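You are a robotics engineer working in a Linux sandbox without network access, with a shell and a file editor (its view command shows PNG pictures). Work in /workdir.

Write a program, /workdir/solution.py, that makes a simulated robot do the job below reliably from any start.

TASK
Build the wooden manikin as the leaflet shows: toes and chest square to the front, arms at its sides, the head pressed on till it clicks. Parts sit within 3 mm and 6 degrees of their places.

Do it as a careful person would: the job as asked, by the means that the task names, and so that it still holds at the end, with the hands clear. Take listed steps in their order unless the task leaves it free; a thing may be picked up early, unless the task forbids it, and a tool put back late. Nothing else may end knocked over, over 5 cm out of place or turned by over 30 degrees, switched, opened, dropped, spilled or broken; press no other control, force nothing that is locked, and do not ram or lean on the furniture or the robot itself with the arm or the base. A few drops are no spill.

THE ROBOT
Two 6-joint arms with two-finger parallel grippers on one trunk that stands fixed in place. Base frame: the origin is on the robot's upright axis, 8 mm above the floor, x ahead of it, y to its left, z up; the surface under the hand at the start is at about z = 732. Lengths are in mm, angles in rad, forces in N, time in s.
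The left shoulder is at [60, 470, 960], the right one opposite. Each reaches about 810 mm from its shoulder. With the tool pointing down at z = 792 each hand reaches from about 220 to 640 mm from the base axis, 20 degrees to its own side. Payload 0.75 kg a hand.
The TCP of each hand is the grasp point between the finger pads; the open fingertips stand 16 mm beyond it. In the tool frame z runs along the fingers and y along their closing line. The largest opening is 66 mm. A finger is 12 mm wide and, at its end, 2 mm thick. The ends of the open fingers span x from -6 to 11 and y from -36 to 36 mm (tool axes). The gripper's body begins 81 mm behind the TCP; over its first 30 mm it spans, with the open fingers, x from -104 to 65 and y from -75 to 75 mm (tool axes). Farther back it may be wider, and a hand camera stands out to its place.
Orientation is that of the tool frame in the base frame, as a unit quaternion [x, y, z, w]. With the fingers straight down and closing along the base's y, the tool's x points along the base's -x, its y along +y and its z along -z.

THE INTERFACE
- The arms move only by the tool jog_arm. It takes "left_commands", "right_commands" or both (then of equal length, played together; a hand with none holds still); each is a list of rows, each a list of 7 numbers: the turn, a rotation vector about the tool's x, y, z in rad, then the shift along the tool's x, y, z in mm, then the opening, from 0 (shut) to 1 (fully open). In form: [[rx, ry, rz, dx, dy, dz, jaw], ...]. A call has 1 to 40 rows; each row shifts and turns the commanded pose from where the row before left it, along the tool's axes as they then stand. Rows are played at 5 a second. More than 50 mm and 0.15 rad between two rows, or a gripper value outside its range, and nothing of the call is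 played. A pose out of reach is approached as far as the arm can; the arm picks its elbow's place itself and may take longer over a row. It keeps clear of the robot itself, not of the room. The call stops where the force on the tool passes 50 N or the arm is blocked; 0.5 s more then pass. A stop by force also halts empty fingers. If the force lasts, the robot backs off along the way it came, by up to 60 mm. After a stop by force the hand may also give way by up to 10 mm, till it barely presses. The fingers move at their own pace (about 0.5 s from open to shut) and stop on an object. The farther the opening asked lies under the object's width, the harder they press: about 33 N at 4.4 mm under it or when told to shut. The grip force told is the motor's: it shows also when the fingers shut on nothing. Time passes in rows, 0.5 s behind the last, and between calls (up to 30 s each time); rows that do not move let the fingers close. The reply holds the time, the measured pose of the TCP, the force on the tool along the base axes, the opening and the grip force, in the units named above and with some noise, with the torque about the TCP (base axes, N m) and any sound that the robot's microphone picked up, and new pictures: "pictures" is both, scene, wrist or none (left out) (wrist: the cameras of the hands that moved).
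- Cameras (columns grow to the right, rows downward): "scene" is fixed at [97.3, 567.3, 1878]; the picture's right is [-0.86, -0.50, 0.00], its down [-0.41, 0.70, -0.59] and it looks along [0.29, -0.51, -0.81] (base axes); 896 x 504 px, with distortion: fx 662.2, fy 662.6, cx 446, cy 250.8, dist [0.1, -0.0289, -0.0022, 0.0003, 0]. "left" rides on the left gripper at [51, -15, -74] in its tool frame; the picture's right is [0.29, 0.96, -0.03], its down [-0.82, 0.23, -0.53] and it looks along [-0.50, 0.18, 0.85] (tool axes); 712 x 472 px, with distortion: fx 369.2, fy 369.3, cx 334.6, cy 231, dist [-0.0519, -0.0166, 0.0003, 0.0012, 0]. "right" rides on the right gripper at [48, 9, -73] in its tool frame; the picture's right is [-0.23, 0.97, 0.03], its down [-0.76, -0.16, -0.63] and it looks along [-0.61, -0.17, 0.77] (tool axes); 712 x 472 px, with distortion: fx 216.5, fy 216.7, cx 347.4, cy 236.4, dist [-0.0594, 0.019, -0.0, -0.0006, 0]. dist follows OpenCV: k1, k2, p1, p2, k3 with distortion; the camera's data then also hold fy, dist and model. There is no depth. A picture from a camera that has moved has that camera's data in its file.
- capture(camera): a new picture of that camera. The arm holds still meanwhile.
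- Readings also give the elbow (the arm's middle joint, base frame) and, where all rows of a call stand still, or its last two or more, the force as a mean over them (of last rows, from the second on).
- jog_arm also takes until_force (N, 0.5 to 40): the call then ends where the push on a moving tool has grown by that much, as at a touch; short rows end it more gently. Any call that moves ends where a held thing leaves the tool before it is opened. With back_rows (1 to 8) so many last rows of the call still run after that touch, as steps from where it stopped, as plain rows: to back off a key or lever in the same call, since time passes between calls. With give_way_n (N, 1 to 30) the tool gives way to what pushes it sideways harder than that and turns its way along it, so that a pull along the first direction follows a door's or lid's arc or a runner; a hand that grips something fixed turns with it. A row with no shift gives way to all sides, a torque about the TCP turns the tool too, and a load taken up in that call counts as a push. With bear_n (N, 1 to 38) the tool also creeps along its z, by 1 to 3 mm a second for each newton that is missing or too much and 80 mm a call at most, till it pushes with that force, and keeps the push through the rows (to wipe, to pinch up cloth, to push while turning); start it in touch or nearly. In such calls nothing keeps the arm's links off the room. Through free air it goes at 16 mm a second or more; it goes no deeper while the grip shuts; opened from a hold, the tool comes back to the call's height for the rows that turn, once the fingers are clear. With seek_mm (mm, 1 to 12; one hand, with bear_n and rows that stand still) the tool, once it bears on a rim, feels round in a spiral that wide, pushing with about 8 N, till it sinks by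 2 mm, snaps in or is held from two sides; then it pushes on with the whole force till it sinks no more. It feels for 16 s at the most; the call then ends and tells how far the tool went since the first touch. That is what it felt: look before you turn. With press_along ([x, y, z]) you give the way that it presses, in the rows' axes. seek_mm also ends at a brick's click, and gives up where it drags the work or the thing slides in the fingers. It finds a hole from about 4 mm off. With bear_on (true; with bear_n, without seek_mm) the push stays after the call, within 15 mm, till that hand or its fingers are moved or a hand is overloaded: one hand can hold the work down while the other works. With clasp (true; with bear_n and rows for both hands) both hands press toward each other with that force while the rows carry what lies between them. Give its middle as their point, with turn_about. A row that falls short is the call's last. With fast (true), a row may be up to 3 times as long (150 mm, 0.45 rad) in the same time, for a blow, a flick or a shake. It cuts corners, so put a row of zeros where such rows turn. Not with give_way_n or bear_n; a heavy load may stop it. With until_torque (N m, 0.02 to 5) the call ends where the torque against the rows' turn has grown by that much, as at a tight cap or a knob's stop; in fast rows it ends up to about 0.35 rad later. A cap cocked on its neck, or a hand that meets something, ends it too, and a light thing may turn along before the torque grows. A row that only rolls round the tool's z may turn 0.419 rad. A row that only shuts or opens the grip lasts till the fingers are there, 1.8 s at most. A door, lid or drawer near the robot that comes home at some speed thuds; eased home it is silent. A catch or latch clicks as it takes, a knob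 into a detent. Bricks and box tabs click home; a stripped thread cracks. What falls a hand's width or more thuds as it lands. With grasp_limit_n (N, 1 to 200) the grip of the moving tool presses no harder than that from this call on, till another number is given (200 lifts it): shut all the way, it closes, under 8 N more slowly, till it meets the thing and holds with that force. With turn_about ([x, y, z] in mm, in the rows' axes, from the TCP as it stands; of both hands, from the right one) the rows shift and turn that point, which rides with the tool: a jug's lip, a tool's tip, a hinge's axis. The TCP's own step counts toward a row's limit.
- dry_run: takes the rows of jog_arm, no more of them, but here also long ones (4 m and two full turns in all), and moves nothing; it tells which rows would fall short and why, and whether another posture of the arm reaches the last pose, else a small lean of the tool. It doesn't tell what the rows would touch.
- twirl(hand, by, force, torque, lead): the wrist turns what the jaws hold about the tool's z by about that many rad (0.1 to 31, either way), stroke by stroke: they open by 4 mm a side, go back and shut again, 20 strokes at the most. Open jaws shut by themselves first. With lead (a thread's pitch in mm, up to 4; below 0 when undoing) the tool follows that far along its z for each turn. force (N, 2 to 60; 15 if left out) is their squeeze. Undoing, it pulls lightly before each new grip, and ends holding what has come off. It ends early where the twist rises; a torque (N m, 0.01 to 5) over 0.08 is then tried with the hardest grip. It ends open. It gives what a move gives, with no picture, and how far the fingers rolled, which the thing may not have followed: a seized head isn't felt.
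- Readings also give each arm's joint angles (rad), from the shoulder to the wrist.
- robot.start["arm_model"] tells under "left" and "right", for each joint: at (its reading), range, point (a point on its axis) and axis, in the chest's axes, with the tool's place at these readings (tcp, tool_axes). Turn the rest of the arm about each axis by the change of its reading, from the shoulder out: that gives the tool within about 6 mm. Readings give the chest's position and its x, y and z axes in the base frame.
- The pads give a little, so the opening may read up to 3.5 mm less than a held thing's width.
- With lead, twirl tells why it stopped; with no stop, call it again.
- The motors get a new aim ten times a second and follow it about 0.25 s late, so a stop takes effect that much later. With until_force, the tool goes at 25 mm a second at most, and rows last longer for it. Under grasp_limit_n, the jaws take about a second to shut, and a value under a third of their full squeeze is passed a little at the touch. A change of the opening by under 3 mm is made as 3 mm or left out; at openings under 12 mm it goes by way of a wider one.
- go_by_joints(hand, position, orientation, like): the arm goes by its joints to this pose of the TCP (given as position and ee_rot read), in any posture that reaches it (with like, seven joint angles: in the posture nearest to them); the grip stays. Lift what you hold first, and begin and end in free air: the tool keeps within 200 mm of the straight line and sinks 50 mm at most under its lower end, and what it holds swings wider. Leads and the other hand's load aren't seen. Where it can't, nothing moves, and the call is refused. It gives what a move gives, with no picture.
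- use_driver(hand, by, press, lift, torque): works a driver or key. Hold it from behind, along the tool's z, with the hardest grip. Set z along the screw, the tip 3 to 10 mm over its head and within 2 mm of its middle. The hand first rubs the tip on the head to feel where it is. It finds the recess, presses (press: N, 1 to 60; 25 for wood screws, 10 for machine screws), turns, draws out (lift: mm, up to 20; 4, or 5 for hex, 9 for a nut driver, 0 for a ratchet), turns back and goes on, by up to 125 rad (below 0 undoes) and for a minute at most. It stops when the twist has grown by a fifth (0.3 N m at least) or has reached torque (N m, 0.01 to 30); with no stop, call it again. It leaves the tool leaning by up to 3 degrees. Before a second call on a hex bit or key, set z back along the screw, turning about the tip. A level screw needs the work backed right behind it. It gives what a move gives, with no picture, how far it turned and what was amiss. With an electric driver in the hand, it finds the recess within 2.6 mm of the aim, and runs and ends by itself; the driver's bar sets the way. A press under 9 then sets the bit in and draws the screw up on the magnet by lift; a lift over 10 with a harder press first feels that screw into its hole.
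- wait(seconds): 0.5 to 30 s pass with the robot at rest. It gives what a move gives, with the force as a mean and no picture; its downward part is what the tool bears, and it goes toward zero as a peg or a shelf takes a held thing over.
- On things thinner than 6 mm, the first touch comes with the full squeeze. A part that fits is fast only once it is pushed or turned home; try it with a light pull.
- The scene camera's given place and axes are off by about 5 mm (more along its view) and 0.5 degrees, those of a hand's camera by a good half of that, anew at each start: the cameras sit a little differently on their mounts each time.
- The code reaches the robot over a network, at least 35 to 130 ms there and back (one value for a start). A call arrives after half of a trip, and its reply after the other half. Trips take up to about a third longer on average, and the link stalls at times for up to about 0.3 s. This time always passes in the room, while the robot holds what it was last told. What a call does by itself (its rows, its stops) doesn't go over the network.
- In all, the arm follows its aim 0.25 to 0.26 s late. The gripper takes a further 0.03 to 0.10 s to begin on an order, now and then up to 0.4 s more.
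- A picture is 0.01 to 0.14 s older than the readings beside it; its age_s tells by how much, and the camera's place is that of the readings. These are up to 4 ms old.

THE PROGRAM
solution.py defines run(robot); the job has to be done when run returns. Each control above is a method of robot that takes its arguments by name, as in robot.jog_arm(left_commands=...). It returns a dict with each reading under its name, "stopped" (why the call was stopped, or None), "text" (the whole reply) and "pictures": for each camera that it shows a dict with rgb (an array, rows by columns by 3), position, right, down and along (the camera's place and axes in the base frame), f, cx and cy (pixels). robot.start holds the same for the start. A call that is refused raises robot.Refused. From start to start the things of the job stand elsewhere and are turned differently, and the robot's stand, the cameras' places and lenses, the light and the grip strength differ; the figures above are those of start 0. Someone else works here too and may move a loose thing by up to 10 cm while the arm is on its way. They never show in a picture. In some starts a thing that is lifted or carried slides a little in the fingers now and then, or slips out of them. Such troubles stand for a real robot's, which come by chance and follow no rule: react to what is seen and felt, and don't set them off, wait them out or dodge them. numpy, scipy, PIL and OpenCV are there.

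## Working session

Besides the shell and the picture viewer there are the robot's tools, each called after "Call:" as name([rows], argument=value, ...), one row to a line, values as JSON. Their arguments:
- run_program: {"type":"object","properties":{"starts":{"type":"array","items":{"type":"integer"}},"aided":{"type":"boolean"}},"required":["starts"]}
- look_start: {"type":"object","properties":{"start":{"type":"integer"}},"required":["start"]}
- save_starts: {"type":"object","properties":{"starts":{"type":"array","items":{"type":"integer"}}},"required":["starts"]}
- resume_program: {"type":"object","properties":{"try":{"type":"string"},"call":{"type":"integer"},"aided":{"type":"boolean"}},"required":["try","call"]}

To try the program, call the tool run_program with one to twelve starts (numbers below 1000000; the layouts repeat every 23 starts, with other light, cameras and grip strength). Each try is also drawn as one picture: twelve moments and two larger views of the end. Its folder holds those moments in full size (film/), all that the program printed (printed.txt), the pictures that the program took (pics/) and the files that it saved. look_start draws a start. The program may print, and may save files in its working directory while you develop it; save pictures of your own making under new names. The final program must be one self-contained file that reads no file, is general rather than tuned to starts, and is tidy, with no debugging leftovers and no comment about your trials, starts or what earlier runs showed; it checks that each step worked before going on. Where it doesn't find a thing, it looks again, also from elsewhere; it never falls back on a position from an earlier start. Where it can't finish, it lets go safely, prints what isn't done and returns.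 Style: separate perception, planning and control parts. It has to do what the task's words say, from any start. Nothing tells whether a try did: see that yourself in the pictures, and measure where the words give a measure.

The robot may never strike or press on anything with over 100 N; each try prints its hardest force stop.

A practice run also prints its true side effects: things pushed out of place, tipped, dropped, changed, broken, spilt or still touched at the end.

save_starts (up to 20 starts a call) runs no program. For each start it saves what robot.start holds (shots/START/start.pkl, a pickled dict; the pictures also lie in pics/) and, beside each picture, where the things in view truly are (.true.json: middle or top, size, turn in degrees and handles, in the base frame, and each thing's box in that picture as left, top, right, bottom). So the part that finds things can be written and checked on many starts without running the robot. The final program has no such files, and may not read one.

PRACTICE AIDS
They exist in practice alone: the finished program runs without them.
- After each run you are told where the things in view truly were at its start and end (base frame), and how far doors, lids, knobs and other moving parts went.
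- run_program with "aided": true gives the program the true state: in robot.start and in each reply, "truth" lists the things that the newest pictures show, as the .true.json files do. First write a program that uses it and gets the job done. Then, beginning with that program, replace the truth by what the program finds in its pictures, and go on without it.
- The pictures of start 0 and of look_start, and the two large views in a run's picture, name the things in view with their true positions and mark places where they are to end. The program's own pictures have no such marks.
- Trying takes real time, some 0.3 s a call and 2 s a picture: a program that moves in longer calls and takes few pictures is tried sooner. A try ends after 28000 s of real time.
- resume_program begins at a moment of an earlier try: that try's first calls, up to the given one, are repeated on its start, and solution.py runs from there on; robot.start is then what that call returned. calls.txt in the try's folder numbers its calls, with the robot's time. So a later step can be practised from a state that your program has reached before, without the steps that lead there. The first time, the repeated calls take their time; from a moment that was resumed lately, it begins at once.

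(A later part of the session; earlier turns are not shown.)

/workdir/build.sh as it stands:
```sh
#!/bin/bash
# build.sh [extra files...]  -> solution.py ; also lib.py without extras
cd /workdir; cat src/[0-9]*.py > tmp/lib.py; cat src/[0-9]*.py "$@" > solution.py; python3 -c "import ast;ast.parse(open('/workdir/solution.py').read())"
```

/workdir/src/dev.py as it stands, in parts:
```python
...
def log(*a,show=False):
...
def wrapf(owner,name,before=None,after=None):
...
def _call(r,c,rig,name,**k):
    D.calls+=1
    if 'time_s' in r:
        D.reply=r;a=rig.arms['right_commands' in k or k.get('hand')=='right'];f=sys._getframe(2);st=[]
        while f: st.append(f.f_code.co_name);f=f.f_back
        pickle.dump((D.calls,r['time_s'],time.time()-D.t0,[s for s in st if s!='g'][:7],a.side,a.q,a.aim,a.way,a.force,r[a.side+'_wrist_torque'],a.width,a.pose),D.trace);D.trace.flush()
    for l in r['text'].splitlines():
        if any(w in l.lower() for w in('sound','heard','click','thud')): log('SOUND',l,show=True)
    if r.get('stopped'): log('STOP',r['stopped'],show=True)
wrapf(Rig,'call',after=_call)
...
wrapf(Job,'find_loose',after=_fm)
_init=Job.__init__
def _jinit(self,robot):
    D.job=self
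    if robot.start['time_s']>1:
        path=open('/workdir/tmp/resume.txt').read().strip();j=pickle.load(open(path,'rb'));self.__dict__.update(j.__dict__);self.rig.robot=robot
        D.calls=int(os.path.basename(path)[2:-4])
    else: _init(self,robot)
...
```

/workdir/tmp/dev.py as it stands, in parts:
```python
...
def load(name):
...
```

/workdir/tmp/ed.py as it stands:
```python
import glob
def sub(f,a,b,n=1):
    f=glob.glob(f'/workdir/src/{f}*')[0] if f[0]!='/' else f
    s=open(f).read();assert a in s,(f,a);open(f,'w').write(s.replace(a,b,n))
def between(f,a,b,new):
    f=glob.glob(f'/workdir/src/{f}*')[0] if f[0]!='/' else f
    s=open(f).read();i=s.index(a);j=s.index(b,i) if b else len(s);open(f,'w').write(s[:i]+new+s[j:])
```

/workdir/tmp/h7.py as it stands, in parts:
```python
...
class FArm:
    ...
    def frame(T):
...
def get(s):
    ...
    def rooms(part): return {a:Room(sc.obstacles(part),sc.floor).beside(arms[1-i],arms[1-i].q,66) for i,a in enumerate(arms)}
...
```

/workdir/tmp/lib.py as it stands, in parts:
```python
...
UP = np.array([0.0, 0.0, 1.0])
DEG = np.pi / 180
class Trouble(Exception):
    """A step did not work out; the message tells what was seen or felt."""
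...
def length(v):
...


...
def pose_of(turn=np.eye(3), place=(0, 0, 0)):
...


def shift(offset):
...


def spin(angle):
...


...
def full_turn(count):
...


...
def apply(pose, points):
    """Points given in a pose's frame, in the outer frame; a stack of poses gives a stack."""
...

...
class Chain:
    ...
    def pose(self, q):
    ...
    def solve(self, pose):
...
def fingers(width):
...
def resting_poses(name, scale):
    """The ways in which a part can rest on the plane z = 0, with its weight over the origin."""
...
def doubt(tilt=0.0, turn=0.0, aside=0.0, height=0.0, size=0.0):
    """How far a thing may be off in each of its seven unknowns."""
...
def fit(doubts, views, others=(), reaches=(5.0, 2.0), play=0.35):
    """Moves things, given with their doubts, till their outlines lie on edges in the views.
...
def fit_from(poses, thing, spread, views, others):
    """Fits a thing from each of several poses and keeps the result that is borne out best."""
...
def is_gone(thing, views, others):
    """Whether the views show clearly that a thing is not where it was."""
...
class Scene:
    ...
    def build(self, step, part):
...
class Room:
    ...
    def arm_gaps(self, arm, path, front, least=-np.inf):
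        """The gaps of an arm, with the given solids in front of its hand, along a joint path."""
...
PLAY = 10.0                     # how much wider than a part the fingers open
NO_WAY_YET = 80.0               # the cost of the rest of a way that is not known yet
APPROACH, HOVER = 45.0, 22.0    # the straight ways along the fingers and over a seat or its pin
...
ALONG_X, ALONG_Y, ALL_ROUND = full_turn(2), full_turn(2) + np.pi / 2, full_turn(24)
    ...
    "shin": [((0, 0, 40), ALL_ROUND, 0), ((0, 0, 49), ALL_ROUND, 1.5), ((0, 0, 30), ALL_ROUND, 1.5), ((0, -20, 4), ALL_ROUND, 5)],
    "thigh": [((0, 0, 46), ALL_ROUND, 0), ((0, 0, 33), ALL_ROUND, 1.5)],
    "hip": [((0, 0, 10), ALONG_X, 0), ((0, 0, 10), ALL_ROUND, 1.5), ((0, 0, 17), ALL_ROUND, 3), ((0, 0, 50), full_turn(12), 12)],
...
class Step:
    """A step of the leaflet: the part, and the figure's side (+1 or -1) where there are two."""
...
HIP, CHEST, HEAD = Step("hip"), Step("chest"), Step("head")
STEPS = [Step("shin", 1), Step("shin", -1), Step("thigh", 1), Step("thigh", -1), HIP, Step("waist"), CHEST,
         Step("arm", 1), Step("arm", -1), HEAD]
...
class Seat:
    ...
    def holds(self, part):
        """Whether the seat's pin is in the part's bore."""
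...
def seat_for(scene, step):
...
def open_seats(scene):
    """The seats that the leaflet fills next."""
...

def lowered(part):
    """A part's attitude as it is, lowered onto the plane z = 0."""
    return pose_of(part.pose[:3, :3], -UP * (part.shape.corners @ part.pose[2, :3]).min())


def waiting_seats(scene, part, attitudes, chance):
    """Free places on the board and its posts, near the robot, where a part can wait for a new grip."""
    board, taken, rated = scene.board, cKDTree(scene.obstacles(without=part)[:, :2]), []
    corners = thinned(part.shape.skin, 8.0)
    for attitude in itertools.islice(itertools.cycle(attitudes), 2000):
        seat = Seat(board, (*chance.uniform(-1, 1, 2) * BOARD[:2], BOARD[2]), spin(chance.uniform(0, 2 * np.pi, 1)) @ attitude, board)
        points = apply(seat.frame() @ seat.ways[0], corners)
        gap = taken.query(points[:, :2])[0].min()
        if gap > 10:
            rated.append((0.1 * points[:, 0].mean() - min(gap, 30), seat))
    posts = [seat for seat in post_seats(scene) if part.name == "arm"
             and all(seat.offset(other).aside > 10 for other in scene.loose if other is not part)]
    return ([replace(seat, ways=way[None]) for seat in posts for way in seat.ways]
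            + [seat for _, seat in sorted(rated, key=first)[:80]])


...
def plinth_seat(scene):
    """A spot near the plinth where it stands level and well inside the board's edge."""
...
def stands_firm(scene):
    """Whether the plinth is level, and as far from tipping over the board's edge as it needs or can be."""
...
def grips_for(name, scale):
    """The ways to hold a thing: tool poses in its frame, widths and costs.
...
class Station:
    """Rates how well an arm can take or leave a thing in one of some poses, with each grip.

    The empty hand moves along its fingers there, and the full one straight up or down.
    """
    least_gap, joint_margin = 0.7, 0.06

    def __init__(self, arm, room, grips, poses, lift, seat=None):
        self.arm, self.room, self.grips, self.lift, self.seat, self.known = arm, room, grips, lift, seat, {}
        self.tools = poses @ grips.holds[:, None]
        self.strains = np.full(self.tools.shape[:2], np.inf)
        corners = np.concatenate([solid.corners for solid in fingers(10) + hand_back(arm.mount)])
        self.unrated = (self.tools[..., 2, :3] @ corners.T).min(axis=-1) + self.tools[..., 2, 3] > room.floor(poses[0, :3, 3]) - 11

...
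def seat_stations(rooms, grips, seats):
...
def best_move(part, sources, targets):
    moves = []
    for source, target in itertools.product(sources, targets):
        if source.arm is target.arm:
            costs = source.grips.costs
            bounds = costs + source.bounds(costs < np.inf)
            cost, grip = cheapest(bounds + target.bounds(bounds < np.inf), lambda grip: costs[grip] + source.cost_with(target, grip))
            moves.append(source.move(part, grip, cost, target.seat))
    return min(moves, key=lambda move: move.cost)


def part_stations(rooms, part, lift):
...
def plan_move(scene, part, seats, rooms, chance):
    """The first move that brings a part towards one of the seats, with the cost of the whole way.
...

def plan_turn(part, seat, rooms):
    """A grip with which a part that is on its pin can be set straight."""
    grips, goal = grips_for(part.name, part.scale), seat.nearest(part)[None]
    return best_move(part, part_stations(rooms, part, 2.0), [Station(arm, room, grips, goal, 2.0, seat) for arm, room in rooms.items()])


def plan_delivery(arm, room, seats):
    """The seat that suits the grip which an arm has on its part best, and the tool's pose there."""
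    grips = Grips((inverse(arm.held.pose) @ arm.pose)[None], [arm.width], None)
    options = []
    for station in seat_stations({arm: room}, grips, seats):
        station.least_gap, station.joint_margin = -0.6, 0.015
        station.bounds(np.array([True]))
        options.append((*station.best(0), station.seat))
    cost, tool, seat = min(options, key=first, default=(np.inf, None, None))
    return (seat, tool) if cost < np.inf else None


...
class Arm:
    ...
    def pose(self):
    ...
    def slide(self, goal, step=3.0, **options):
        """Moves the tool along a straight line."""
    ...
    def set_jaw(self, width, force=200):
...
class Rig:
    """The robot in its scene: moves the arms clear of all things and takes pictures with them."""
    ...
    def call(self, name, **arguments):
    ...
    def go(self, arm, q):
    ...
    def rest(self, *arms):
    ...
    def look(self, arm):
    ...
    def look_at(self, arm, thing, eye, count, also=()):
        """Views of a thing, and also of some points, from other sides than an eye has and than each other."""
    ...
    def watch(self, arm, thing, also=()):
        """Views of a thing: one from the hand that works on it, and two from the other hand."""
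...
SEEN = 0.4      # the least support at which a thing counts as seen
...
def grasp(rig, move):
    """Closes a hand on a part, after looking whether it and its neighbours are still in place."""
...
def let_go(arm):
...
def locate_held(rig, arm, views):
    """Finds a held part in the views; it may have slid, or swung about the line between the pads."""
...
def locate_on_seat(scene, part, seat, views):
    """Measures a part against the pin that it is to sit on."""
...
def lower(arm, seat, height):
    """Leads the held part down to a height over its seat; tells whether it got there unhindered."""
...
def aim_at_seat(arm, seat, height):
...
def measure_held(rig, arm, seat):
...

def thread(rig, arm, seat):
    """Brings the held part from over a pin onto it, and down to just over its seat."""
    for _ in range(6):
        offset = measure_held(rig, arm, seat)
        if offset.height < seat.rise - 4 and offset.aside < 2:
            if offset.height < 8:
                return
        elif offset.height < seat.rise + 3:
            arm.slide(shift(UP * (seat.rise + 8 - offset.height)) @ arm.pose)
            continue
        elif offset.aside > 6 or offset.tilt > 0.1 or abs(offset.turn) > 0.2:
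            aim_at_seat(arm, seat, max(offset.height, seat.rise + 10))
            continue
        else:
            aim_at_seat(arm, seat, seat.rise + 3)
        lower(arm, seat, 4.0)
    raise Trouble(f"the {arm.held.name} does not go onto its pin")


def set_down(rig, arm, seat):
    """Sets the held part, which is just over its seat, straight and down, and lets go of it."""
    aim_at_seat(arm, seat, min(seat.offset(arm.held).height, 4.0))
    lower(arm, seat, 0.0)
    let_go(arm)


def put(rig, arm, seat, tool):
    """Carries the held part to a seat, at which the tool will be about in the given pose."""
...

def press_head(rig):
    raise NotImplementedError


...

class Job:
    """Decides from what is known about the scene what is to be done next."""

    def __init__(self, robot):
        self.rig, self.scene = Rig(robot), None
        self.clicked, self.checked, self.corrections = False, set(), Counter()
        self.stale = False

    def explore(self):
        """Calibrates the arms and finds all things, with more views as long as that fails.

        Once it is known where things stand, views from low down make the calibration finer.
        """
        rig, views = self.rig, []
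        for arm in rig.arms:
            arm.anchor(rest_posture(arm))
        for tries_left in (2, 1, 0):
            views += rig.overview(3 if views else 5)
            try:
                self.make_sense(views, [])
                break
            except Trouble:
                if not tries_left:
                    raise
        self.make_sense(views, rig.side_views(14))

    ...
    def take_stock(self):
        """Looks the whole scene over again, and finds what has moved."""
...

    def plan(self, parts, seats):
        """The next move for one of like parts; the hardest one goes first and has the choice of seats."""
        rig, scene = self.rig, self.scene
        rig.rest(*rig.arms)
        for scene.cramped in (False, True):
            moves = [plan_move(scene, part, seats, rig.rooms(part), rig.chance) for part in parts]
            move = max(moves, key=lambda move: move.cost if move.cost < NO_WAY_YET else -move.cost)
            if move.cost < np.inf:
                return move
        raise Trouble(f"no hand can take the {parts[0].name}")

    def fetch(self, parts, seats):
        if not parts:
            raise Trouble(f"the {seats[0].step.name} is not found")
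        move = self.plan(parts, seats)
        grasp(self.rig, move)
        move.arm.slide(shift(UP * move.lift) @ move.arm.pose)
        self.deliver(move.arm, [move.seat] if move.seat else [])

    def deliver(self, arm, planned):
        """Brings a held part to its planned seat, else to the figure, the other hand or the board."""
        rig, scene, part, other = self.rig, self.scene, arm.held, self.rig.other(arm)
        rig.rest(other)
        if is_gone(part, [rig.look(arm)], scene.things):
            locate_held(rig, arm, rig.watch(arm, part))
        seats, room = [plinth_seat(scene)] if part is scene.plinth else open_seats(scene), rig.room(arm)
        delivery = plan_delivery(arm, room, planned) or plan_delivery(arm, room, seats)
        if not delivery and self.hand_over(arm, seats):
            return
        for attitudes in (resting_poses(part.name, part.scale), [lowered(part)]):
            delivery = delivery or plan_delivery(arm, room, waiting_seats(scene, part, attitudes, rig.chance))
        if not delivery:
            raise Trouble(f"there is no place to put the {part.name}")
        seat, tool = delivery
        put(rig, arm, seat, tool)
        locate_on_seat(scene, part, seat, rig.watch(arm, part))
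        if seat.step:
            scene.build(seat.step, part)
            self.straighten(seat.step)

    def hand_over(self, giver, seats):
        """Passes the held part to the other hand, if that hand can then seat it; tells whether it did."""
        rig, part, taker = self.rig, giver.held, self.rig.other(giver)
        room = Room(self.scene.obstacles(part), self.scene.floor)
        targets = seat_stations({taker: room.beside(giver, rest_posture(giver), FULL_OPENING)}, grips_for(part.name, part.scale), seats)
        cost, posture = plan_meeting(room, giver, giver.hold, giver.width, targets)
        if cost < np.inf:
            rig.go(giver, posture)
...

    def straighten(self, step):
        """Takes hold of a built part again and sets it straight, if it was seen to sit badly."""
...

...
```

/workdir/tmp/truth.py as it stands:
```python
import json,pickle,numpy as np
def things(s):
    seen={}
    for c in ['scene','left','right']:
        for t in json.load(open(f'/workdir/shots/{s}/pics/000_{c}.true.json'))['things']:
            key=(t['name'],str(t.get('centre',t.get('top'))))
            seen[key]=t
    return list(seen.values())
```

```bash
cd /workdir/tmp && cat > e.py <<'E'
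from ed import *
sub('42','least_gap, joint_margin = 0.7, 0.06','least_gap, joint_margin = 0.7, 0.035')
sub('42','-0.6, 0.015','-0.6, 0.01')
sub('42','((0, 0, 33), ALL_ROUND, 1.5)],','((0, 0, 33), ALL_ROUND, 1.5), ((0, 0, 52), ALL_ROUND + np.pi / 24, 3)],')
between('42','def lowered','def waiting_seats','''def lowered(arm):
    """The attitude of a held part as it is, lowered till it or a finger meets the plane z = 0."""
    lowest = min(apply(arm.pose, solid.corners)[:, 2].min() for solid in arm.front)
    return pose_of(arm.held.pose[:3, :3], UP * (arm.held.pose[2, 3] - lowest))


''')
sub('42','''def plan_turn(''','''def stepping_stones(scene, part, seats, rooms, chance):
    """Waiting places from which one move brings a part to one of the seats."""
    grips = grips_for(part.name, part.scale)
    targets = seat_stations(rooms, grips, seats)
    rated = [(best_move(part, seat_stations(rooms, grips, [seat]), targets).cost, seat)
             for seat in waiting_seats(scene, part, resting_poses(part.name, part.scale), chance)]
    return [seat for cost, seat in sorted(rated, key=first)[:6] if cost < np.inf]


def plan_clearing(scene, part, rooms, away_from, chance):
    """A move that takes a part out of the way to another one."""
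    seats = [seat for seat in waiting_seats(scene, part, resting_poses(part.name, part.scale), chance)
             if length(seat.frame()[:3, 3] - away_from.middle) > 180]
    return best_move(part, part_stations(rooms, part, 35.0), seat_stations(rooms, grips_for(part.name, part.scale), seats))


def plan_turn(''')
sub('42','''    return min(moves, key=lambda move: move.cost)
''','''    return min(moves, key=lambda move: move.cost, default=sources[0].move(part, 0, np.inf, None))
''')
between('52','def thread','def set_down','''def has_slipped(rig, arm):
    """Whether the hand's own camera shows the held part elsewhere than it is thought to be."""
    part, twin = arm.held, replace(arm.held)
    fit({twin: doubt(0.03, 0.03, 1, 1)}, [rig.look(arm)], [one for one in rig.scene.things if one is not part])
    return twin.support < SEEN or length((twin.pose - part.pose)[:3, 3]) > 2


def thread(rig, arm, seat):
    """Brings the held part from over a pin onto it, and down to just over its seat."""
    for _ in range(7):
        offset = measure_held(rig, arm, seat)
        if seat.holds(arm.held):
            if offset.height < 9:
                return
        elif offset.height < seat.rise + 3:
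            arm.slide(shift(UP * (seat.rise + 10 - offset.height)) @ arm.pose)
            continue
        elif offset.aside > 6 or offset.tilt > 0.1 or abs(offset.turn) > 0.2:
            aim_at_seat(arm, seat, max(offset.height, seat.rise + 10))
            continue
        else:
            aim_at_seat(arm, seat, seat.rise + 3)
        if lower(arm, seat, 4.0) and not has_slipped(rig, arm):
            return
    raise Trouble(f"the {arm.held.name} does not go onto its pin")


''')
sub('52','''def press_head(rig):
    raise NotImplementedError
''','''def lay_aside(rig, arm):
    """Puts the held part down on the board as it is, without looking at it."""
    rig.rest(rig.other(arm), arm)
    delivery = plan_delivery(arm, rig.room(arm), waiting_seats(rig.scene, arm.held, [lowered(arm)], rig.chance))
    if not delivery:
        raise Trouble(f"there is no place to put the {arm.held.name}")
    seat, tool = delivery
    rig.go(arm, arm.chain.solve(shift(UP * HOVER) @ tool))
    lower(arm, seat, 1.0)
    let_go(arm)


def withdraw(rig, arm):
    """Takes a hand clear of the work: straight up with a part, or else opened and back along its fingers."""
    if not arm.held and arm.jaw == 0:
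        arm.set_jaw(arm.width + PLAY)
    for _ in range(6 if arm.held else 2):
        if rig.room(arm).arm_gaps(arm, arm.q, arm.front).min() < 10:
            arm.slide(shift(30 * UP) @ arm.pose if arm.held else arm.pose @ shift(-UP * APPROACH / 2))


def press_head(rig):
    raise NotImplementedError
''')
between('60','class Job','    def explore','''SQUARE = {"shin": 3.0 * DEG, "chest": 2.0 * DEG, "arm": 2.5 * DEG}    # the turns that need no correction
PATIENCE = 12                                                         # troubles before giving up a step


class Job:
    """Decides from what is known about the scene what is to be done next."""

    def __init__(self, robot):
        self.rig, self.scene = Rig(robot), None
        self.goals = []             # the seats towards which the part in hand is on its way
        self.stale = False          # things may have moved unseen
        self.inspected = False      # the figure was found in order and has not been touched since
        self.clicked = False
        self.corrections, self.troubles = Counter(), Counter()

''')
between('60','    def plan(','    def hand_over','''    def plan(self, parts, seats):
        """The next move for one of like parts; the hardest one goes first and has the choice of seats."""
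        rig, scene, self.goals = self.rig, self.scene, seats
        for scene.cramped in (False, True):
            moves = [plan_move(scene, part, seats, rig.rooms(part), rig.chance) for part in parts]
            move = max(moves, key=lambda move: move.cost if move.cost < NO_WAY_YET else -move.cost)
            if NO_WAY_YET <= move.cost < np.inf:
                self.goals = stepping_stones(scene, move.part, seats, rig.rooms(move.part), rig.chance) or seats
                move = plan_move(scene, move.part, self.goals, rig.rooms(move.part), rig.chance)
            if move.cost < np.inf:
                return move
        for other in sorted(scene.loose, key=lambda one: length(one.middle - parts[0].middle)):
            if other not in parts and length(other.middle - parts[0].middle) < 160:
                move = plan_clearing(scene, other, rig.rooms(other), parts[0], rig.chance)
                if move.cost < np.inf:
                    self.goals = [move.seat]
                    return move
        raise Trouble(f"no hand can take the {parts[0].name}")

    def fetch(self, parts, seats):
        if not parts:
            raise Trouble(f"the {seats[0].step.name} is not found")
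        self.rig.rest(*self.rig.arms)
        move = self.plan(parts, seats)
        self.inspected = False
        grasp(self.rig, move)
        move.arm.slide(shift(UP * move.lift) @ move.arm.pose)
        self.deliver(move.arm, [move.seat] if move.seat else [])

    def deliver(self, arm, planned):
        """Brings a held part to its planned seat, else to another goal, the other hand or a waiting place."""
        rig, scene, part = self.rig, self.scene, arm.held
        rig.rest(rig.other(arm))
        if has_slipped(rig, arm):
            locate_held(rig, arm, rig.watch(arm, part))
        room = rig.room(arm)
        delivery = plan_delivery(arm, room, planned) or plan_delivery(arm, room, self.goals)
        if not delivery and self.hand_over(arm):
            return
        delivery = delivery or plan_delivery(arm, room, waiting_seats(scene, part, resting_poses(part.name, part.scale), rig.chance))
        if not delivery:
            raise Trouble(f"the {part.name} cannot be put anywhere with this grip")
        seat, tool = delivery
        put(rig, arm, seat, tool)
        locate_on_seat(scene, part, seat, rig.watch(arm, part))
        if seat.step:
            if not seat.holds(part):
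                raise Trouble(f"the {part.name} is not on its pin")
            scene.build(seat.step, part)
            self.straighten(seat.step)

''')
sub('60','def hand_over(self, giver, seats)','def hand_over(self, giver)')
sub('60','grips_for(part.name, part.scale), seats)\n        cost, posture','grips_for(part.name, part.scale), self.goals)\n        cost, posture')
between('60','    def straighten',None,'''    def sits_well(self, step):
        offset = seat_for(self.scene, step).offset(self.scene.built[step])
        limit = SQUARE.get(step.name, np.pi) + 0.4 * DEG * self.corrections[step]
        return abs(offset.turn) < limit and (offset.height < 2.5 or step == HEAD)

    def straighten(self, step):
        """Takes hold of a built part again and sets it straight, as long as it is seen to sit badly."""
        rig, part = self.rig, self.scene.built[step]
        while not self.sits_well(step) and self.corrections[step] < 6:
            self.corrections[step] += 1
            self.inspected = False
            rig.rest(*rig.arms)
            seat = seat_for(self.scene, step)
            move = plan_turn(part, seat, rig.rooms(part))
            if move.cost < np.inf:
                grasp(rig, move)
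                measure_held(rig, move.arm, seat)
                set_down(rig, move.arm, seat)
                locate_on_seat(self.scene, part, seat, rig.watch(move.arm, part))

    def inspect(self):
        """Measures the whole figure from all round, and sets straight the first part that is not."""
        rig, scene, views = self.rig, self.scene, []
        rig.rest(*rig.arms)
        for arm in rig.arms:
            for step in (STEPS[0], STEPS[1], CHEST, Step("arm", 1), Step("arm", -1)):
                views += rig.look_at(arm, scene.built[step], views[-1].eye if views else arm.pose[:3, 3], 1)
            rig.rest(arm)
        fit({thing: doubt(0.02, 0.06, 1.5, 1) for thing in scene.figure}, views, scene.things, (5.0, 3.0, 1.8), 0.7)
        for step, part in list(scene.built.items()):
            if step.name in SQUARE and part.support < SEEN:
                fit_from(part.pose @ spin(full_turn(18)), part, doubt(0.03, 0.2, 1.5, 1), views, scene.things)
            if step.name in ("arm", "head") and is_gone(part, views, scene.things):
                del scene.built[step]
                raise Trouble(f"the {part.name} is no longer on the figure")
        self.inspected = True
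        for step in scene.built:
            if self.inspected:
                self.straighten(step)

    def advance(self):
        """Does the next thing that is due; tells whether there was one."""
        rig, scene = self.rig, self.scene
        if not scene:
            self.explore()
        elif holders := [arm for arm in rig.arms if arm.held]:
            self.deliver(holders[0], [])
        elif self.stale:
            self.take_stock()
        elif not scene.built and not stands_firm(scene):
            self.fetch([scene.plinth], [plinth_seat(scene)])
        elif not self.inspected and all(step in scene.built for step in STEPS[:-1]):
            self.inspect()
        elif seats := open_seats(scene):
            self.fetch([part for part in scene.loose if part.name == seats[0].step.name], seats)
        elif not self.clicked:
            self.clicked = press_head(rig)
        else:
            return False
        return True

    def recover(self, for_good):
        """Frees the hands after a trouble. A part stays in hand unless it has given trouble there before."""
        rig, scene = self.rig, self.scene
        rig.call("wait", seconds=1.5)
        for arm in sorted(rig.arms, key=lambda one: one.held is not None):
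            part = arm.held
            if part and (arm.width < 1.5 or part in scene.built.values()):
                arm.held, scene.loose = None, [one for one in scene.loose if one is not part]
            withdraw(rig, arm)
            if arm.held:
                self.troubles[part] += 1
                if for_good or self.troubles[part] > 1:
                    lay_aside(rig, arm)
        self.stale = not any(arm.held for arm in rig.arms)

    def undone(self):
        """What is not done, in words."""
        built = self.scene.built if self.scene else {}
        return ([f"a {step.name} is not in place" for step in STEPS if step not in built]
                + [f"a {step.name} does not sit straight" for step in built if not self.sits_well(step)]
                + ["the head has not clicked"] * (not self.clicked))

    def work(self):
        going = True
        while going:
            try:
                going = self.advance()
            except Trouble as trouble:
                print("trouble:", trouble)
                if not self.scene:
                    return
                self.troubles[len(self.scene.built)] += 1
                going, self.stale = self.troubles[len(self.scene.built)] < PATIENCE, True
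                with contextlib.suppress(Trouble):
                    self.recover(for_good=not going)
        for arm in self.rig.arms:
            with contextlib.suppress(Trouble):
                self.rig.rest(arm)


def run(robot):
    job = Job(robot)
    job.work()
    undone = job.undone()
    print("not done: " + "; ".join(undone) if undone else "done: the manikin is built and its head has clicked")


''')
sub('dev',"""    for l in r['text'].splitlines():
        if any(w in l.lower() for w in('sound','heard','click','thud')): log('SOUND',l,show=True)
""","""    for l in r['text'].splitlines():
        if any(w in l.lower() for w in('sound','heard','click','thud')): log('SOUND',l,[k for k in r if k[:4] not in('left','righ')],show=True)
""")
sub('dev',"_init=Job","""wrapf(Job,'recover',lambda j,**k:log('TROUBLE',sys.exc_info()[1],*[f.name for f in traceback.extract_tb(sys.exc_info()[2]) if f.name!='g'][2:]))
PATIENCE=4
_init=Job""")
sub('dev',"self.__dict__.update(j.__dict__);","self.__dict__.update(goals=[],inspected=False,troubles=Counter());self.__dict__.update(j.__dict__);")
E
python3 e.py; cd ..; ./build.sh src/dev.py; cd tmp; timeout 300 python3 h7.py 13; cat > lg.sh <<'E'
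#!/bin/bash
# brief log
grep -v "^ *[0-9]*   fit \|CHECKPOINT" /workdir/runs/$1/log.txt | sed "s/Step(name=//; s/side=//; s/np.float64//g; s/  */ /g" | cut -c1-150 | tail -n +${2:-1}
E
chmod +x lg.sh
```

```text
13 pl:r0(w26>up) sh:r2 sh:r2 th:r1 thigh:NONE@[646. 122.]z1.0 hi:r4 wa:r9 ch:r0 ar:r1 ar:l92(w14>lie) ar:r12(w14>post) ar:r2 he:r3 26 s
```

Call:
run_program(starts=[8,4])

```text
start 8: the program ran to its end; ended at 3322 s after 1767 calls; force stops 0; side effects: none; picture: runs/031_start8/film.png
truly, at the start (base frame, mm): manikin plinth middle [321.0, -92.0, 827.0], turned 113.0 degrees; manikin shin middle [459.0, 12.0, 781.0], turned 140.0 degrees; manikin thigh middle [424.0, 117.0, 782.0], turned 155.0 degrees; manikin shin middle [491.0, -83.0, 781.0], turned 93.0 degrees; manikin thigh middle [475.0, -279.0, 782.0], turned -125.0 degrees; hip block middle [350.0, 120.0, 807.0], turned 7.0 degrees; waist ball middle [272.0, 57.0, 761.0], turned -59.0 degrees; chest block middle [398.0, 201.0, 777.0], turned 83.0 degrees; manikin arm middle [463.0, 173.0, 821.0], turned -89.0 degrees; manikin arm middle [447.0, -227.0, 821.0], turned -89.0 degrees; manikin head middle [429.0, -177.0, 764.0], turned 120.0 degrees; manikin board middle [374.0, -41.0, 812.0], turned -89.0 degrees; folded teal t-shirt middle [596.0, 392.0, 793.0]
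truly, at the end (base frame, mm): manikin plinth middle [322.0, -93.0, 827.0], turned 113.0 degrees; manikin shin middle [327.0, -77.0, 799.0], turned 115.0 degrees; manikin thigh middle [326.0, -104.0, 857.0], turned 22.0 degrees; manikin shin middle [337.0, -99.0, 799.0], turned 112.0 degrees; manikin thigh middle [317.0, -81.0, 857.0], turned -105.0 degrees; hip block middle [321.0, -92.0, 940.0], turned -67.0 degrees; waist ball middle [321.0, -92.0, 926.0], turned -96.0 degrees; chest block middle [321.0, -92.0, 958.0], turned -65.0 degrees; manikin arm middle [306.0, -62.0, 918.0], turned 118.0 degrees; manikin arm middle [335.0, -123.0, 918.0], turned -68.0 degrees; manikin head middle [321.0, -92.0, 1010.0], turned -29.0 degrees; teal t-shirt middle [496.0, -486.0, 779.0], its own corners (two of the hem, then the upper outer ends) [[436.0, -484.0, 748.0], [490.0, -483.0, 748.0], [524.0, -589.0, 748.0], [452.0, -405.0, 748.0]], the middle of its top edge [580.0, -501.0, 750.0], 19% lying open; shirt basket middle [493.0, -497.0, 771.0], turned -94.0 degrees; folded teal t-shirt middle [596.0, 392.0, 793.0]; folded teal t-shirt middle [598.0, 386.0, 773.0]; folded teal t-shirt middle [601.0, 394.0, 753.0]
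trouble: the arm is not seen where it should be
trouble: the plinth is not seen
trouble: the arm is not seen where it should be
1767 EXC NotImplementedError() work:2258 advance:2227 press_head:2020
1767 END 5378s

start 4: the program ran to its end; ended at 2964 s after 1593 calls; force stops 0; side effects: none; picture: runs/031_start4/film.png
truly, at the start (base frame, mm): manikin plinth middle [322.0, -105.0, 820.0], turned -32.0 degrees; manikin shin middle [416.0, 73.0, 774.0], turned -133.0 degrees; manikin thigh middle [337.0, 152.0, 775.0], turned -2.0 degrees; manikin shin middle [607.0, -329.0, 763.0], turned -2.0 degrees; manikin thigh middle [467.0, -323.0, 775.0], turned 95.0 degrees; hip block middle [563.0, 50.0, 800.0], turned -101.0 degrees; waist ball middle [355.0, -299.0, 753.0], turned -165.0 degrees; chest block middle [559.0, -160.0, 770.0], turned 97.0 degrees; manikin arm middle [527.0, 136.0, 814.0], turned -87.0 degrees; manikin arm middle [527.0, -268.0, 814.0], turned -87.0 degrees; manikin head middle [497.0, -203.0, 768.0], turned -111.0 degrees; manikin board middle [446.0, -83.0, 804.0], turned -87.0 degrees; teal t-shirt middle [608.0, -505.0, 771.0], its own corners (two of the hem, then the upper outer ends) [[548.0, -507.0, 740.0], [601.0, -502.0, 740.0], [642.0, -605.0, 740.0], [558.0, -427.0, 740.0]], the middle of its top edge [693.0, -514.0, 742.0], 19% lying open; shirt basket middle [605.0, -516.0, 765.0], turned -90.0 degrees
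truly, at the end (base frame, mm): manikin plinth middle [358.0, -102.0, 820.0], turned -32.0 degrees; manikin shin middle [363.0, -118.0, 792.0], turned -32.0 degrees; manikin thigh middle [348.0, -95.0, 850.0], turned -148.0 degrees; manikin shin middle [342.0, -105.0, 792.0], turned -33.0 degrees; manikin thigh middle [369.0, -109.0, 850.0], turned 45.0 degrees; hip block middle [359.0, -102.0, 935.0], turned 148.0 degrees; waist ball middle [359.0, -102.0, 920.0], turned 87.0 degrees; chest block middle [359.0, -102.0, 952.0], turned -32.0 degrees; manikin arm middle [330.0, -84.0, 913.0], turned 149.0 degrees; manikin arm middle [388.0, -120.0, 913.0], turned -28.0 degrees; manikin head middle [359.0, -102.0, 1005.0], turned 160.0 degrees; folded teal t-shirt middle [592.0, 380.0, 785.0]; folded teal t-shirt middle [593.0, 374.0, 765.0]; teal t-shirt middle [608.0, -505.0, 771.0], its own corners (two of the hem, then the upper outer ends) [[548.0, -507.0, 740.0], [601.0, -502.0, 740.0], [642.0, -605.0, 740.0], [558.0, -427.0, 740.0]], the middle of its top edge [693.0, -514.0, 742.0], 19% lying open
trouble: the left arm cannot follow a straight line there
1593 EXC NotImplementedError() work:2258 advance:2227 press_head:2020
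1593 END 5097s
```

```bash
cd /workdir/tmp && cat >> dev.py <<'E'
def trace(run):
    f=open(f'/workdir/runs/{run}/trace.pkl','rb');T=[]
    try:
        while 1: T.append(pickle.load(f))
    except EOFError: return T
E
cat > tm.py <<'E'
from dev import *
for run in sys.argv[1:]:
    T=trace(run);S={}
    for a,b in zip(T,T[1:]):
        k=tuple(s for s in b[3] if s not in('send','follow','go','travel'))[:2];S[k]=S.get(k,0)+np.array([1,b[1]-a[1],b[2]-a[2]])
    print(run,*[f'{"<".join(k)} {v.round().astype(int).tolist()};' for k,v in sorted(S.items(),key=lambda e:-e[1][2])[:18]])
E
python3 tm.py 031_start4 031_start8; grep CHECKP ../runs/031_start4/log.txt | awk '{printf "%s:%s/%s/%s  ", $1,$3,$4,$6}'; echo; ./lg.sh 031_start4 | grep -v closed
```

```text
031_start4 look_at<watch [88, 455, 1314]; rest<watch [43, 215, 589]; slide<lower [126, 175, 558]; look_at<inspect [70, 385, 322]; look<look_at [176, 196, 318]; settle<aim_at_seat [69, 59, 284]; look_at<grasp [20, 154, 177]; tour<side_views [30, 140, 165]; tour<overview [51, 176, 161]; set_jaw<grasp [40, 55, 139]; look<watch [43, 48, 127]; anchor<rest [77, 64, 117]; slide<grasp [60, 129, 115]; put<deliver [12, 65, 81]; set_jaw<let_go [20, 26, 74]; rest<inspect [21, 93, 73]; look<tour [75, 84, 63]; slide<fetch [12, 34, 63];
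031_start8 look_at<watch [83, 408, 1258]; rest<watch [41, 199, 606]; look_at<inspect [110, 603, 496]; slide<lower [95, 141, 454]; look<look_at [212, 245, 366]; settle<aim_at_seat [68, 62, 348]; tour<overview [88, 306, 271]; look_at<grasp [20, 151, 156]; tour<side_views [30, 132, 143]; set_jaw<grasp [40, 59, 140]; anchor<rest [83, 72, 128]; look<watch [41, 48, 123]; slide<grasp [60, 126, 115]; rest<inspect [32, 142, 113]; look<tour [108, 125, 90]; set_jaw<let_go [20, 25, 77]; put<deliver [10, 53, 68]; slide<aim_at_seat [13, 22, 59];
180:311.90/362s/92s  231:437.10/476s/95s  304:574.30/653s/102s  372:703.20/816s/104s  433:812.30/959s/108s  493:919.00/1092s/111s  555:1021.00/1210s/113s  613:1124.10/1363s/116s  677:1239.30/1502s/119s  823:1506.70/1911s/132s  879:1596.40/2031s/134s  1030:1855.70/2847s/141s  1107:2015.10/3226s/150s  1185:2166.00/3418s/158s  1307:2395.30/4056s/166s  1344:2478.60/4118s/171s  1402:2579.30/4366s/173s  1478:2717.60/4660s/179s  1556:2875.90/5026s/190s  1593:2964.40/5097s/196s  
 94 FOUND thigh0.69 thigh0.63 hip0.64 shin0.61 shin0.58 arm0.59 arm0.55 head0.52 chest0.52 waist0.47
 180 FOUND thigh0.66 thigh0.65 hip0.64 shin0.61 shin0.62 arm0.57 head0.57 chest0.51 arm0.54 waist0.48
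 180 GRASP plinth right cost 0.1 w27.3 at [ 335. -104. 756.] dir [-0.09 -0.15 -0.98] -> [ 13.12 -86.69 10. ]
 208 measured h15.4 a1.5 turn-0.2 tilt0.9 rise 0.00
 219 aimed h-0.2 a1.5 turn0.3 tilt0.2
 219 lowered True h-0.2 a1.5 turn0.3 tilt0.2 [ 5.7 7.2 -8.6]
 234 GRASP shin right cost 2.1 w16.8 at [ 621. -315. 772.] dir [ 0.35 -0.34 -0.87] -> 'shin', -1)
 274 measured h145.2 a1.6 turn-1.1 tilt0.5 rise 132.86
 277 aimed h135.5 a0.3 turn-0.1 tilt0.2
 289 lowered True h2.4 a0.4 turn0.2 tilt0.3 [-0.1 3.2 1.2]
 291 aimed h2.3 a0.3 turn0.2 tilt0.3
 292 lowered True h0.4 a1.0 turn-0.1 tilt0.3 [-5.3 -7.2 1.9]
 304 PLACED shin -1 h0.7 a0.7 turn1.0 tilt0.1 653s
 307 GRASP shin right cost 0.7 w16.8 at [437. 68. 782.] dir [ 0.34 0.36 -0.87] -> 'shin', 1)
 339 measured h145.9 a2.9 turn3.3 tilt1.4 rise 132.86
 342 aimed h135.6 a0.4 turn-0.1 tilt0.3
 354 lowered True h4.3 a0.9 turn-0.2 tilt0.1 [-5.2 -4.4 1.3]
 357 aimed h4.0 a0.5 turn-0.0 tilt0.1
 360 lowered True h0.6 a0.6 turn0.1 tilt0.1 [-3.5 -5.9 2.4]
 372 PLACED shin 1 h0.4 a0.4 turn0.3 tilt0.3 816s
 375 GRASP thigh left cost 0.2 w21.7 at [350. 154. 782.] dir [-0.1 0.49 -0.87] -> 'thigh', -1)
 404 measured h87.4 a1.6 turn0.0 tilt1.5 rise 75.49
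 406 aimed h79.6 a0.5 turn0.0 tilt0.2
 414 lowered True h3.6 a0.3 turn-0.0 tilt0.1 [ 0.2 -0.9 1.6]
 416 aimed h3.5 a0.3 turn-0.0 tilt0.1
 421 lowered True h0.2 a0.4 turn-0.0 tilt0.2 [-0.6 -0.1 8.5]
 433 PLACED thigh -1 h0.5 a0.4 turn-0.0 tilt0.2 959s
 436 GRASP thigh right cost 0.3 w21.7 at [ 481. -320. 783.] dir [ 0.01 -0.01 -1. ] -> 'thigh', 1)
 467 measured h85.9 a1.2 turn0.0 tilt0.7 rise 75.49
 468 aimed h79.9 a0.4 turn0.0 tilt0.2
 478 lowered True h3.8 a0.2 turn-0.0 tilt0.0 [-3.1 -5.8 0.7]
 480 aimed h3.8 a0.2 turn-0.0 tilt0.0
 481 lowered True h0.1 a0.4 turn0.0 tilt0.0 [-0.3 -0.2 2.5]
 493 PLACED thigh 1 h0.0 a0.3 turn0.0 tilt1.1 1092s
 496 GRASP hip left cost 6.4 w45.8 at [576. 53. 762.] dir [ 0.77 0.06 -0.64] -> 'hip', 0)
 526 measured h27.0 a2.7 turn-1.3 tilt0.6 rise 16.08
 529 aimed h18.8 a0.5 turn0.1 tilt0.6
 533 lowered True h4.6 a0.5 turn0.0 tilt0.0 [ 0.5 -2.2 1.9]
 537 aimed h3.5 a0.4 turn0.1 tilt0.1
 543 lowered True h1.0 a0.4 turn0.0 tilt0.2 [-2.2 2. 6.5]
 555 PLACED hip 0 h0.4 a0.5 turn0.9 tilt0.4 1210s
 558 GRASP waist right cost 3.5 w22.0 at [ 370. -298. 753.] dir [-0.01 -0.03 -1. ] -> 'waist', 0)
 587 measured h91.8 a1.1 turn-0.0 tilt1.5 rise 76.71
 588 aimed h79.9 a0.2 turn-0.0 tilt0.1
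 596 lowered True h4.3 a0.7 turn-0.0 tilt0.2 [0.8 0.3 2.7]
 599 aimed h3.2 a0.2 turn0.0 tilt0.3
 601 lowered True h0.3 a0.3 turn0.0 tilt0.1 [-0.4 0.4 3.5]
 613 PLACED waist 0 h-1.0 a0.3 turn-0.0 tilt0.5 1363s
 616 GRASP chest right cost 0.6 w28.7 at [ 573. -158. 771.] dir [-0.06 0.49 -0.87] -> 'chest', 0)
 650 measured h72.0 a2.5 turn-2.9 tilt1.8 rise 61.48
 653 aimed h64.3 a0.6 turn-0.1 tilt0.5
 662 lowered True h3.3 a0.2 turn0.2 tilt0.1 [0.4 0.7 0.9]
 664 aimed h3.4 a0.2 turn0.2 tilt0.1
 665 lowered True h-0.5 a0.6 turn-0.1 tilt0.2 [-0.3 0.9 1.9]
 677 PLACED chest 0 h-0.8 a0.3 turn-0.6 tilt0.5 1502s
 680 GRASP arm left cost 7.3 w15.1 at [539. 144. 868.] dir [ 0.1 -0.27 -0.96] -> (-215, 90, 120.0)
 719 measured h26.8 a1.4 turn5.2 tilt0.6 rise 16.39
 723 aimed h20.0 a0.1 turn-0.2 tilt0.7
 725 lowered False h12.1 a0.7 turn-0.1 tilt0.4 [10.2 -4.2 1.2]
 735 measured h13.6 a0.5 turn0.4 tilt3.4 rise 16.39
 746 measured h24.1 a0.9 turn-1.2 tilt3.2 rise 16.39
 750 aimed h19.7 a0.3 turn0.3 tilt0.3
 756 lowered True h2.8 a0.8 turn0.2 tilt0.1 [ 3.9 -0.7 2.3]
 761 aimed h1.9 a0.7 turn-0.0 tilt0.2
 764 lowered True h1.6 a1.3 turn0.2 tilt0.6 [ 9.9 -4.7 1. ]
 765 TROUBLE the left arm cannot follow a straight line there fetch deliver put set_down let_go slide
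 823 FOUND arm0.57 head0.55 arm0.64
 823 GRASP arm left cost 1.8 w12.5 at [541. 143. 867.] dir [ 0.37 0.41 -0.83] -> 'arm', -1)
 852 measured h26.3 a1.1 turn0.9 tilt0.7 rise 16.90
 856 aimed h19.1 a0.3 turn-0.2 tilt0.4
 861 lowered True h3.4 a0.6 turn-0.3 tilt0.2 [ 3. -10.9 -0.4]
 865 aimed h2.8 a0.5 turn-0.2 tilt0.4
 867 lowered True h0.3 a1.0 turn-0.2 tilt0.2 [-1.9 3.2 0.2]
 879 PLACED arm -1 h1.0 a1.4 turn1.0 tilt4.0 2031s
 882 GRASP arm right cost 1.2 w12.5 at [ 541. -263. 867.] dir [-0.03 0.41 -0.91] -> 'arm', 1)
 914 fit_from 41 arm 0.67 292
 914 measured h32.9 a0.5 turn2.7 tilt1.8 rise 16.90
 915 aimed h20.9 a0.1 turn0.1 tilt0.3
 921 lowered True h4.3 a0.3 turn0.0 tilt0.0 [0.6 0.5 1.2]
 923 aimed h4.2 a0.3 turn0.0 tilt0.0
 924 lowered True h0.5 a0.6 turn0.0 tilt0.1 [0.7 0.3 2. ]
 936 PLACED arm 1 h0.3 a1.3 turn3.7 tilt3.3 2165s
 939 GRASP arm right cost 1.6 w12.5 at [ 397. -115. 967.] dir [-0.19 0.04 -0.98] -> 'arm', 1)
 964 measured h0.6 a0.8 turn-1.8 tilt4.5 rise 16.90
 974 aimed h0.4 a0.8 turn-0.2 tilt1.3
 974 lowered True h0.4 a0.8 turn-0.2 tilt1.3 [2.5 2.1 0.1]
 989 GRASP arm right cost 1.5 w12.5 at [ 396. -116. 967.] dir [-0.19 0.05 -0.98] -> 'arm', 1)
1015 measured h0.2 a0.5 turn0.6 tilt4.1 rise 16.90
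1017 aimed h0.7 a0.5 turn0.2 tilt0.1
1018 lowered True h0.3 a0.1 turn-0.3 tilt0.4 [5.4 2.9 0.1]
1067 PLACED shin -1 h1.1 a0.7 turn-0.2 tilt0.2 2920s
1067 PLACED shin 1 h1.2 a0.6 turn0.7 tilt0.3 2920s
1067 PLACED thigh -1 h0.1 a1.2 turn0.0 tilt0.3 2920s
1067 PLACED thigh 1 h0.1 a0.3 turn0.0 tilt0.6 2920s
1067 PLACED hip 0 h-0.2 a0.8 turn-0.4 tilt0.1 2920s
1067 PLACED waist 0 h-1.0 a0.5 turn0.0 tilt0.4 2920s
1067 PLACED chest 0 h-0.2 a0.2 turn-0.7 tilt0.4 2920s
1067 PLACED arm -1 h0.5 a0.7 turn-6.3 tilt4.0 2920s
1067 GRASP arm right cost 1.1 w12.5 at [346. -84. 967.] dir [ 0.33 -0.24 -0.91] -> 'arm', -1)
1091 measured h1.2 a1.7 turn-6.9 tilt4.8 rise 16.90
1093 aimed h1.0 a0.5 turn0.3 tilt0.6
1095 lowered True h0.6 a0.2 turn-0.1 tilt0.2 [-2.1 -5.8 -1.7]
1144 PLACED shin -1 h0.5 a0.7 turn-0.2 tilt0.2 3293s
1144 PLACED shin 1 h0.6 a0.3 turn0.6 tilt0.1 3293s
1144 PLACED thigh -1 h0.1 a0.9 turn0.0 tilt0.0 3293s
1144 PLACED thigh 1 h-0.0 a0.6 turn0.0 tilt0.1 3293s
1144 PLACED hip 0 h-0.1 a0.5 turn-0.1 tilt0.3 3293s
1144 PLACED waist 0 h-0.9 a0.4 turn-0.0 tilt0.7 3293s
1144 PLACED chest 0 h-0.2 a0.7 turn-2.1 tilt0.5 3293s
1144 GRASP chest right cost 0.0 w28.7 at [ 371. -100. 955.] dir [-0.01 -0. -1. ] -> 'chest', 0)
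1170 measured h-0.1 a2.1 turn-2.1 tilt1.2 rise 61.48
1173 aimed h0.1 a0.7 turn-0.1 tilt0.6
1173 lowered True h0.1 a0.7 turn-0.1 tilt0.6 [-2.2 -3.2 1. ]
1222 PLACED shin -1 h0.8 a0.7 turn-0.7 tilt0.6 3487s
1222 PLACED shin 1 h0.7 a0.4 turn0.6 tilt0.2 3487s
1222 PLACED thigh -1 h-0.2 a1.1 turn-0.0 tilt0.6 3487s
1222 PLACED thigh 1 h-0.4 a0.7 turn-0.0 tilt0.3 3487s
1222 PLACED hip 0 h-0.2 a0.4 turn0.4 tilt0.1 3487s
1222 PLACED waist 0 h-0.4 a0.5 turn-0.0 tilt0.5 3487s
1222 PLACED chest 0 h-0.1 a0.1 turn-0.5 tilt0.4 3487s
1222 PLACED arm -1 h0.6 a0.8 turn1.4 tilt3.8 3487s
1222 PLACED arm 1 h0.5 a0.7 turn10.7 tilt4.3 3487s
1222 GRASP arm right cost 1.5 w12.5 at [ 397. -117. 967.] dir [-0.22 0.1 -0.97] -> 'arm', 1)
1246 measured h-0.0 a0.4 turn2.1 tilt5.2 rise 16.90
1250 aimed h0.6 a0.4 turn-0.1 tilt0.8
1250 lowered True h0.6 a0.4 turn-0.1 tilt0.8 [ 6.7 4.7 -0.5]
1265 GRASP arm right cost 1.6 w12.5 at [ 397. -117. 966.] dir [-0.2 0.04 -0.98] -> 'arm', 1)
1289 measured h0.8 a0.5 turn2.4 tilt4.5 rise 16.90
1292 aimed h1.2 a0.5 turn-0.1 tilt0.4
1295 lowered True h0.6 a0.6 turn0.1 tilt0.1 [ 7.4 5.4 -0.2]
1344 PLACED shin -1 h0.4 a0.7 turn0.5 tilt0.4 4118s
1344 PLACED shin 1 h0.4 a0.2 turn1.6 tilt0.3 4118s
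1344 PLACED thigh -1 h0.1 a1.4 turn0.0 tilt0.7 4118s
1344 PLACED thigh 1 h0.0 a0.2 turn0.0 tilt0.2 4118s
1344 PLACED hip 0 h-0.2 a0.3 turn0.6 tilt0.1 4118s
1344 PLACED waist 0 h-0.4 a0.6 turn0.0 tilt1.0 4118s
1344 PLACED chest 0 h-0.2 a0.4 turn0.0 tilt0.5 4118s
1344 PLACED arm -1 h0.1 a0.9 turn1.6 tilt3.7 4118s
1344 PLACED arm 1 h0.2 a0.7 turn3.4 tilt3.9 4118s
1344 GRASP head right cost 0.0 w26.3 at [ 512. -201. 773.] dir [ 0. -0.01 -1. ] -> 'head', 0)
1373 measured h25.4 a1.1 turn0.0 tilt0.2 rise 12.26
1376 aimed h14.9 a0.5 turn0.0 tilt0.1
1383 lowered True h5.1 a1.5 turn-0.0 tilt0.1 [-5.1 -6. 0.6]
1387 aimed h5.0 a0.6 turn-0.0 tilt0.6
1390 lowered False h4.0 a0.2 turn0.0 tilt0.4 [1.3 1. 9.3]
1402 PLACED head 0 h3.5 a0.2 turn0.0 tilt1.1 4366s
1439 PLACED shin -1 h0.6 a0.5 turn-0.4 tilt0.2 4427s
1439 PLACED shin 1 h0.6 a0.4 turn0.5 tilt0.1 4427s
1439 PLACED thigh -1 h0.1 a1.2 turn0.0 tilt0.6 4427s
1439 PLACED thigh 1 h0.2 a0.5 turn-0.0 tilt0.6 4427s
1439 PLACED hip 0 h0.0 a0.1 turn0.4 tilt0.1 4427s
1439 PLACED waist 0 h-1.0 a0.4 turn0.0 tilt0.7 4427s
1439 PLACED chest 0 h-0.5 a0.3 turn-0.3 tilt0.2 4427s
1439 PLACED arm -1 h0.5 a0.9 turn-0.2 tilt3.8 4427s
1439 PLACED arm 1 h0.6 a1.0 turn7.4 tilt3.9 4427s
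1439 GRASP arm right cost 1.7 w12.5 at [ 397. -117. 967.] dir [-0.37 0.16 -0.91] -> 'arm', 1)
1463 measured h0.5 a1.0 turn1.6 tilt4.2 rise 16.90
1465 aimed h0.7 a0.3 turn-0.3 tilt0.3
1466 lowered True h0.6 a0.6 turn0.2 tilt0.4 [-6.2 -3.3 -0.4]
1515 PLACED shin -1 h0.6 a0.4 turn-1.0 tilt0.3 4737s
1515 PLACED shin 1 h0.7 a0.4 turn-0.0 tilt0.1 4737s
1515 PLACED thigh -1 h0.1 a0.9 turn0.0 tilt0.5 4737s
1515 PLACED thigh 1 h0.1 a0.8 turn-0.0 tilt0.2 4737s
1515 PLACED hip 0 h-0.1 a0.7 turn0.2 tilt0.1 4737s
1515 PLACED waist 0 h-0.8 a0.3 turn-0.0 tilt0.7 4737s
1515 PLACED chest 0 h-0.4 a0.2 turn0.2 tilt0.7 4737s
1515 PLACED arm -1 h0.2 a0.8 turn-0.8 tilt3.8 4737s
1515 PLACED arm 1 h0.7 a1.0 turn7.2 tilt3.9 4737s
1515 GRASP arm right cost 1.6 w12.5 at [ 397. -117. 967.] dir [-0.37 0.17 -0.91] -> 'arm', 1)
1540 measured h0.7 a1.0 turn3.7 tilt4.2 rise 16.90
1542 aimed h1.2 a0.6 turn-0.4 tilt0.3
1544 lowered True h0.7 a0.4 turn-0.0 tilt0.1 [-6.1 -3.7 -0.9]
1593 PLACED shin -1 h0.7 a0.5 turn-0.1 tilt0.3 5097s
1593 PLACED shin 1 h0.9 a0.6 turn1.2 tilt0.2 5097s
1593 PLACED thigh -1 h-0.2 a0.9 turn0.0 tilt0.2 5097s
1593 PLACED thigh 1 h-0.2 a0.6 turn0.0 tilt0.3 5097s
1593 PLACED hip 0 h-0.1 a0.4 turn0.3 tilt0.1 5097s
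1593 PLACED waist 0 h-1.0 a0.2 turn-0.0 tilt0.5 5097s
1593 PLACED chest 0 h-0.4 a0.2 turn0.0 tilt0.5 5097s
1593 PLACED arm -1 h0.5 a0.9 turn0.7 tilt3.6 5097s
1593 PLACED arm 1 h0.6 a0.9 turn5.0 tilt3.8 5097s
1593 PLACED head 0 h4.4 a0.2 turn0.0 tilt0.3 5097s
1593 EXC NotImplementedError() work:2258 advance:2227 press_head:2020
1593 END 5097s
```

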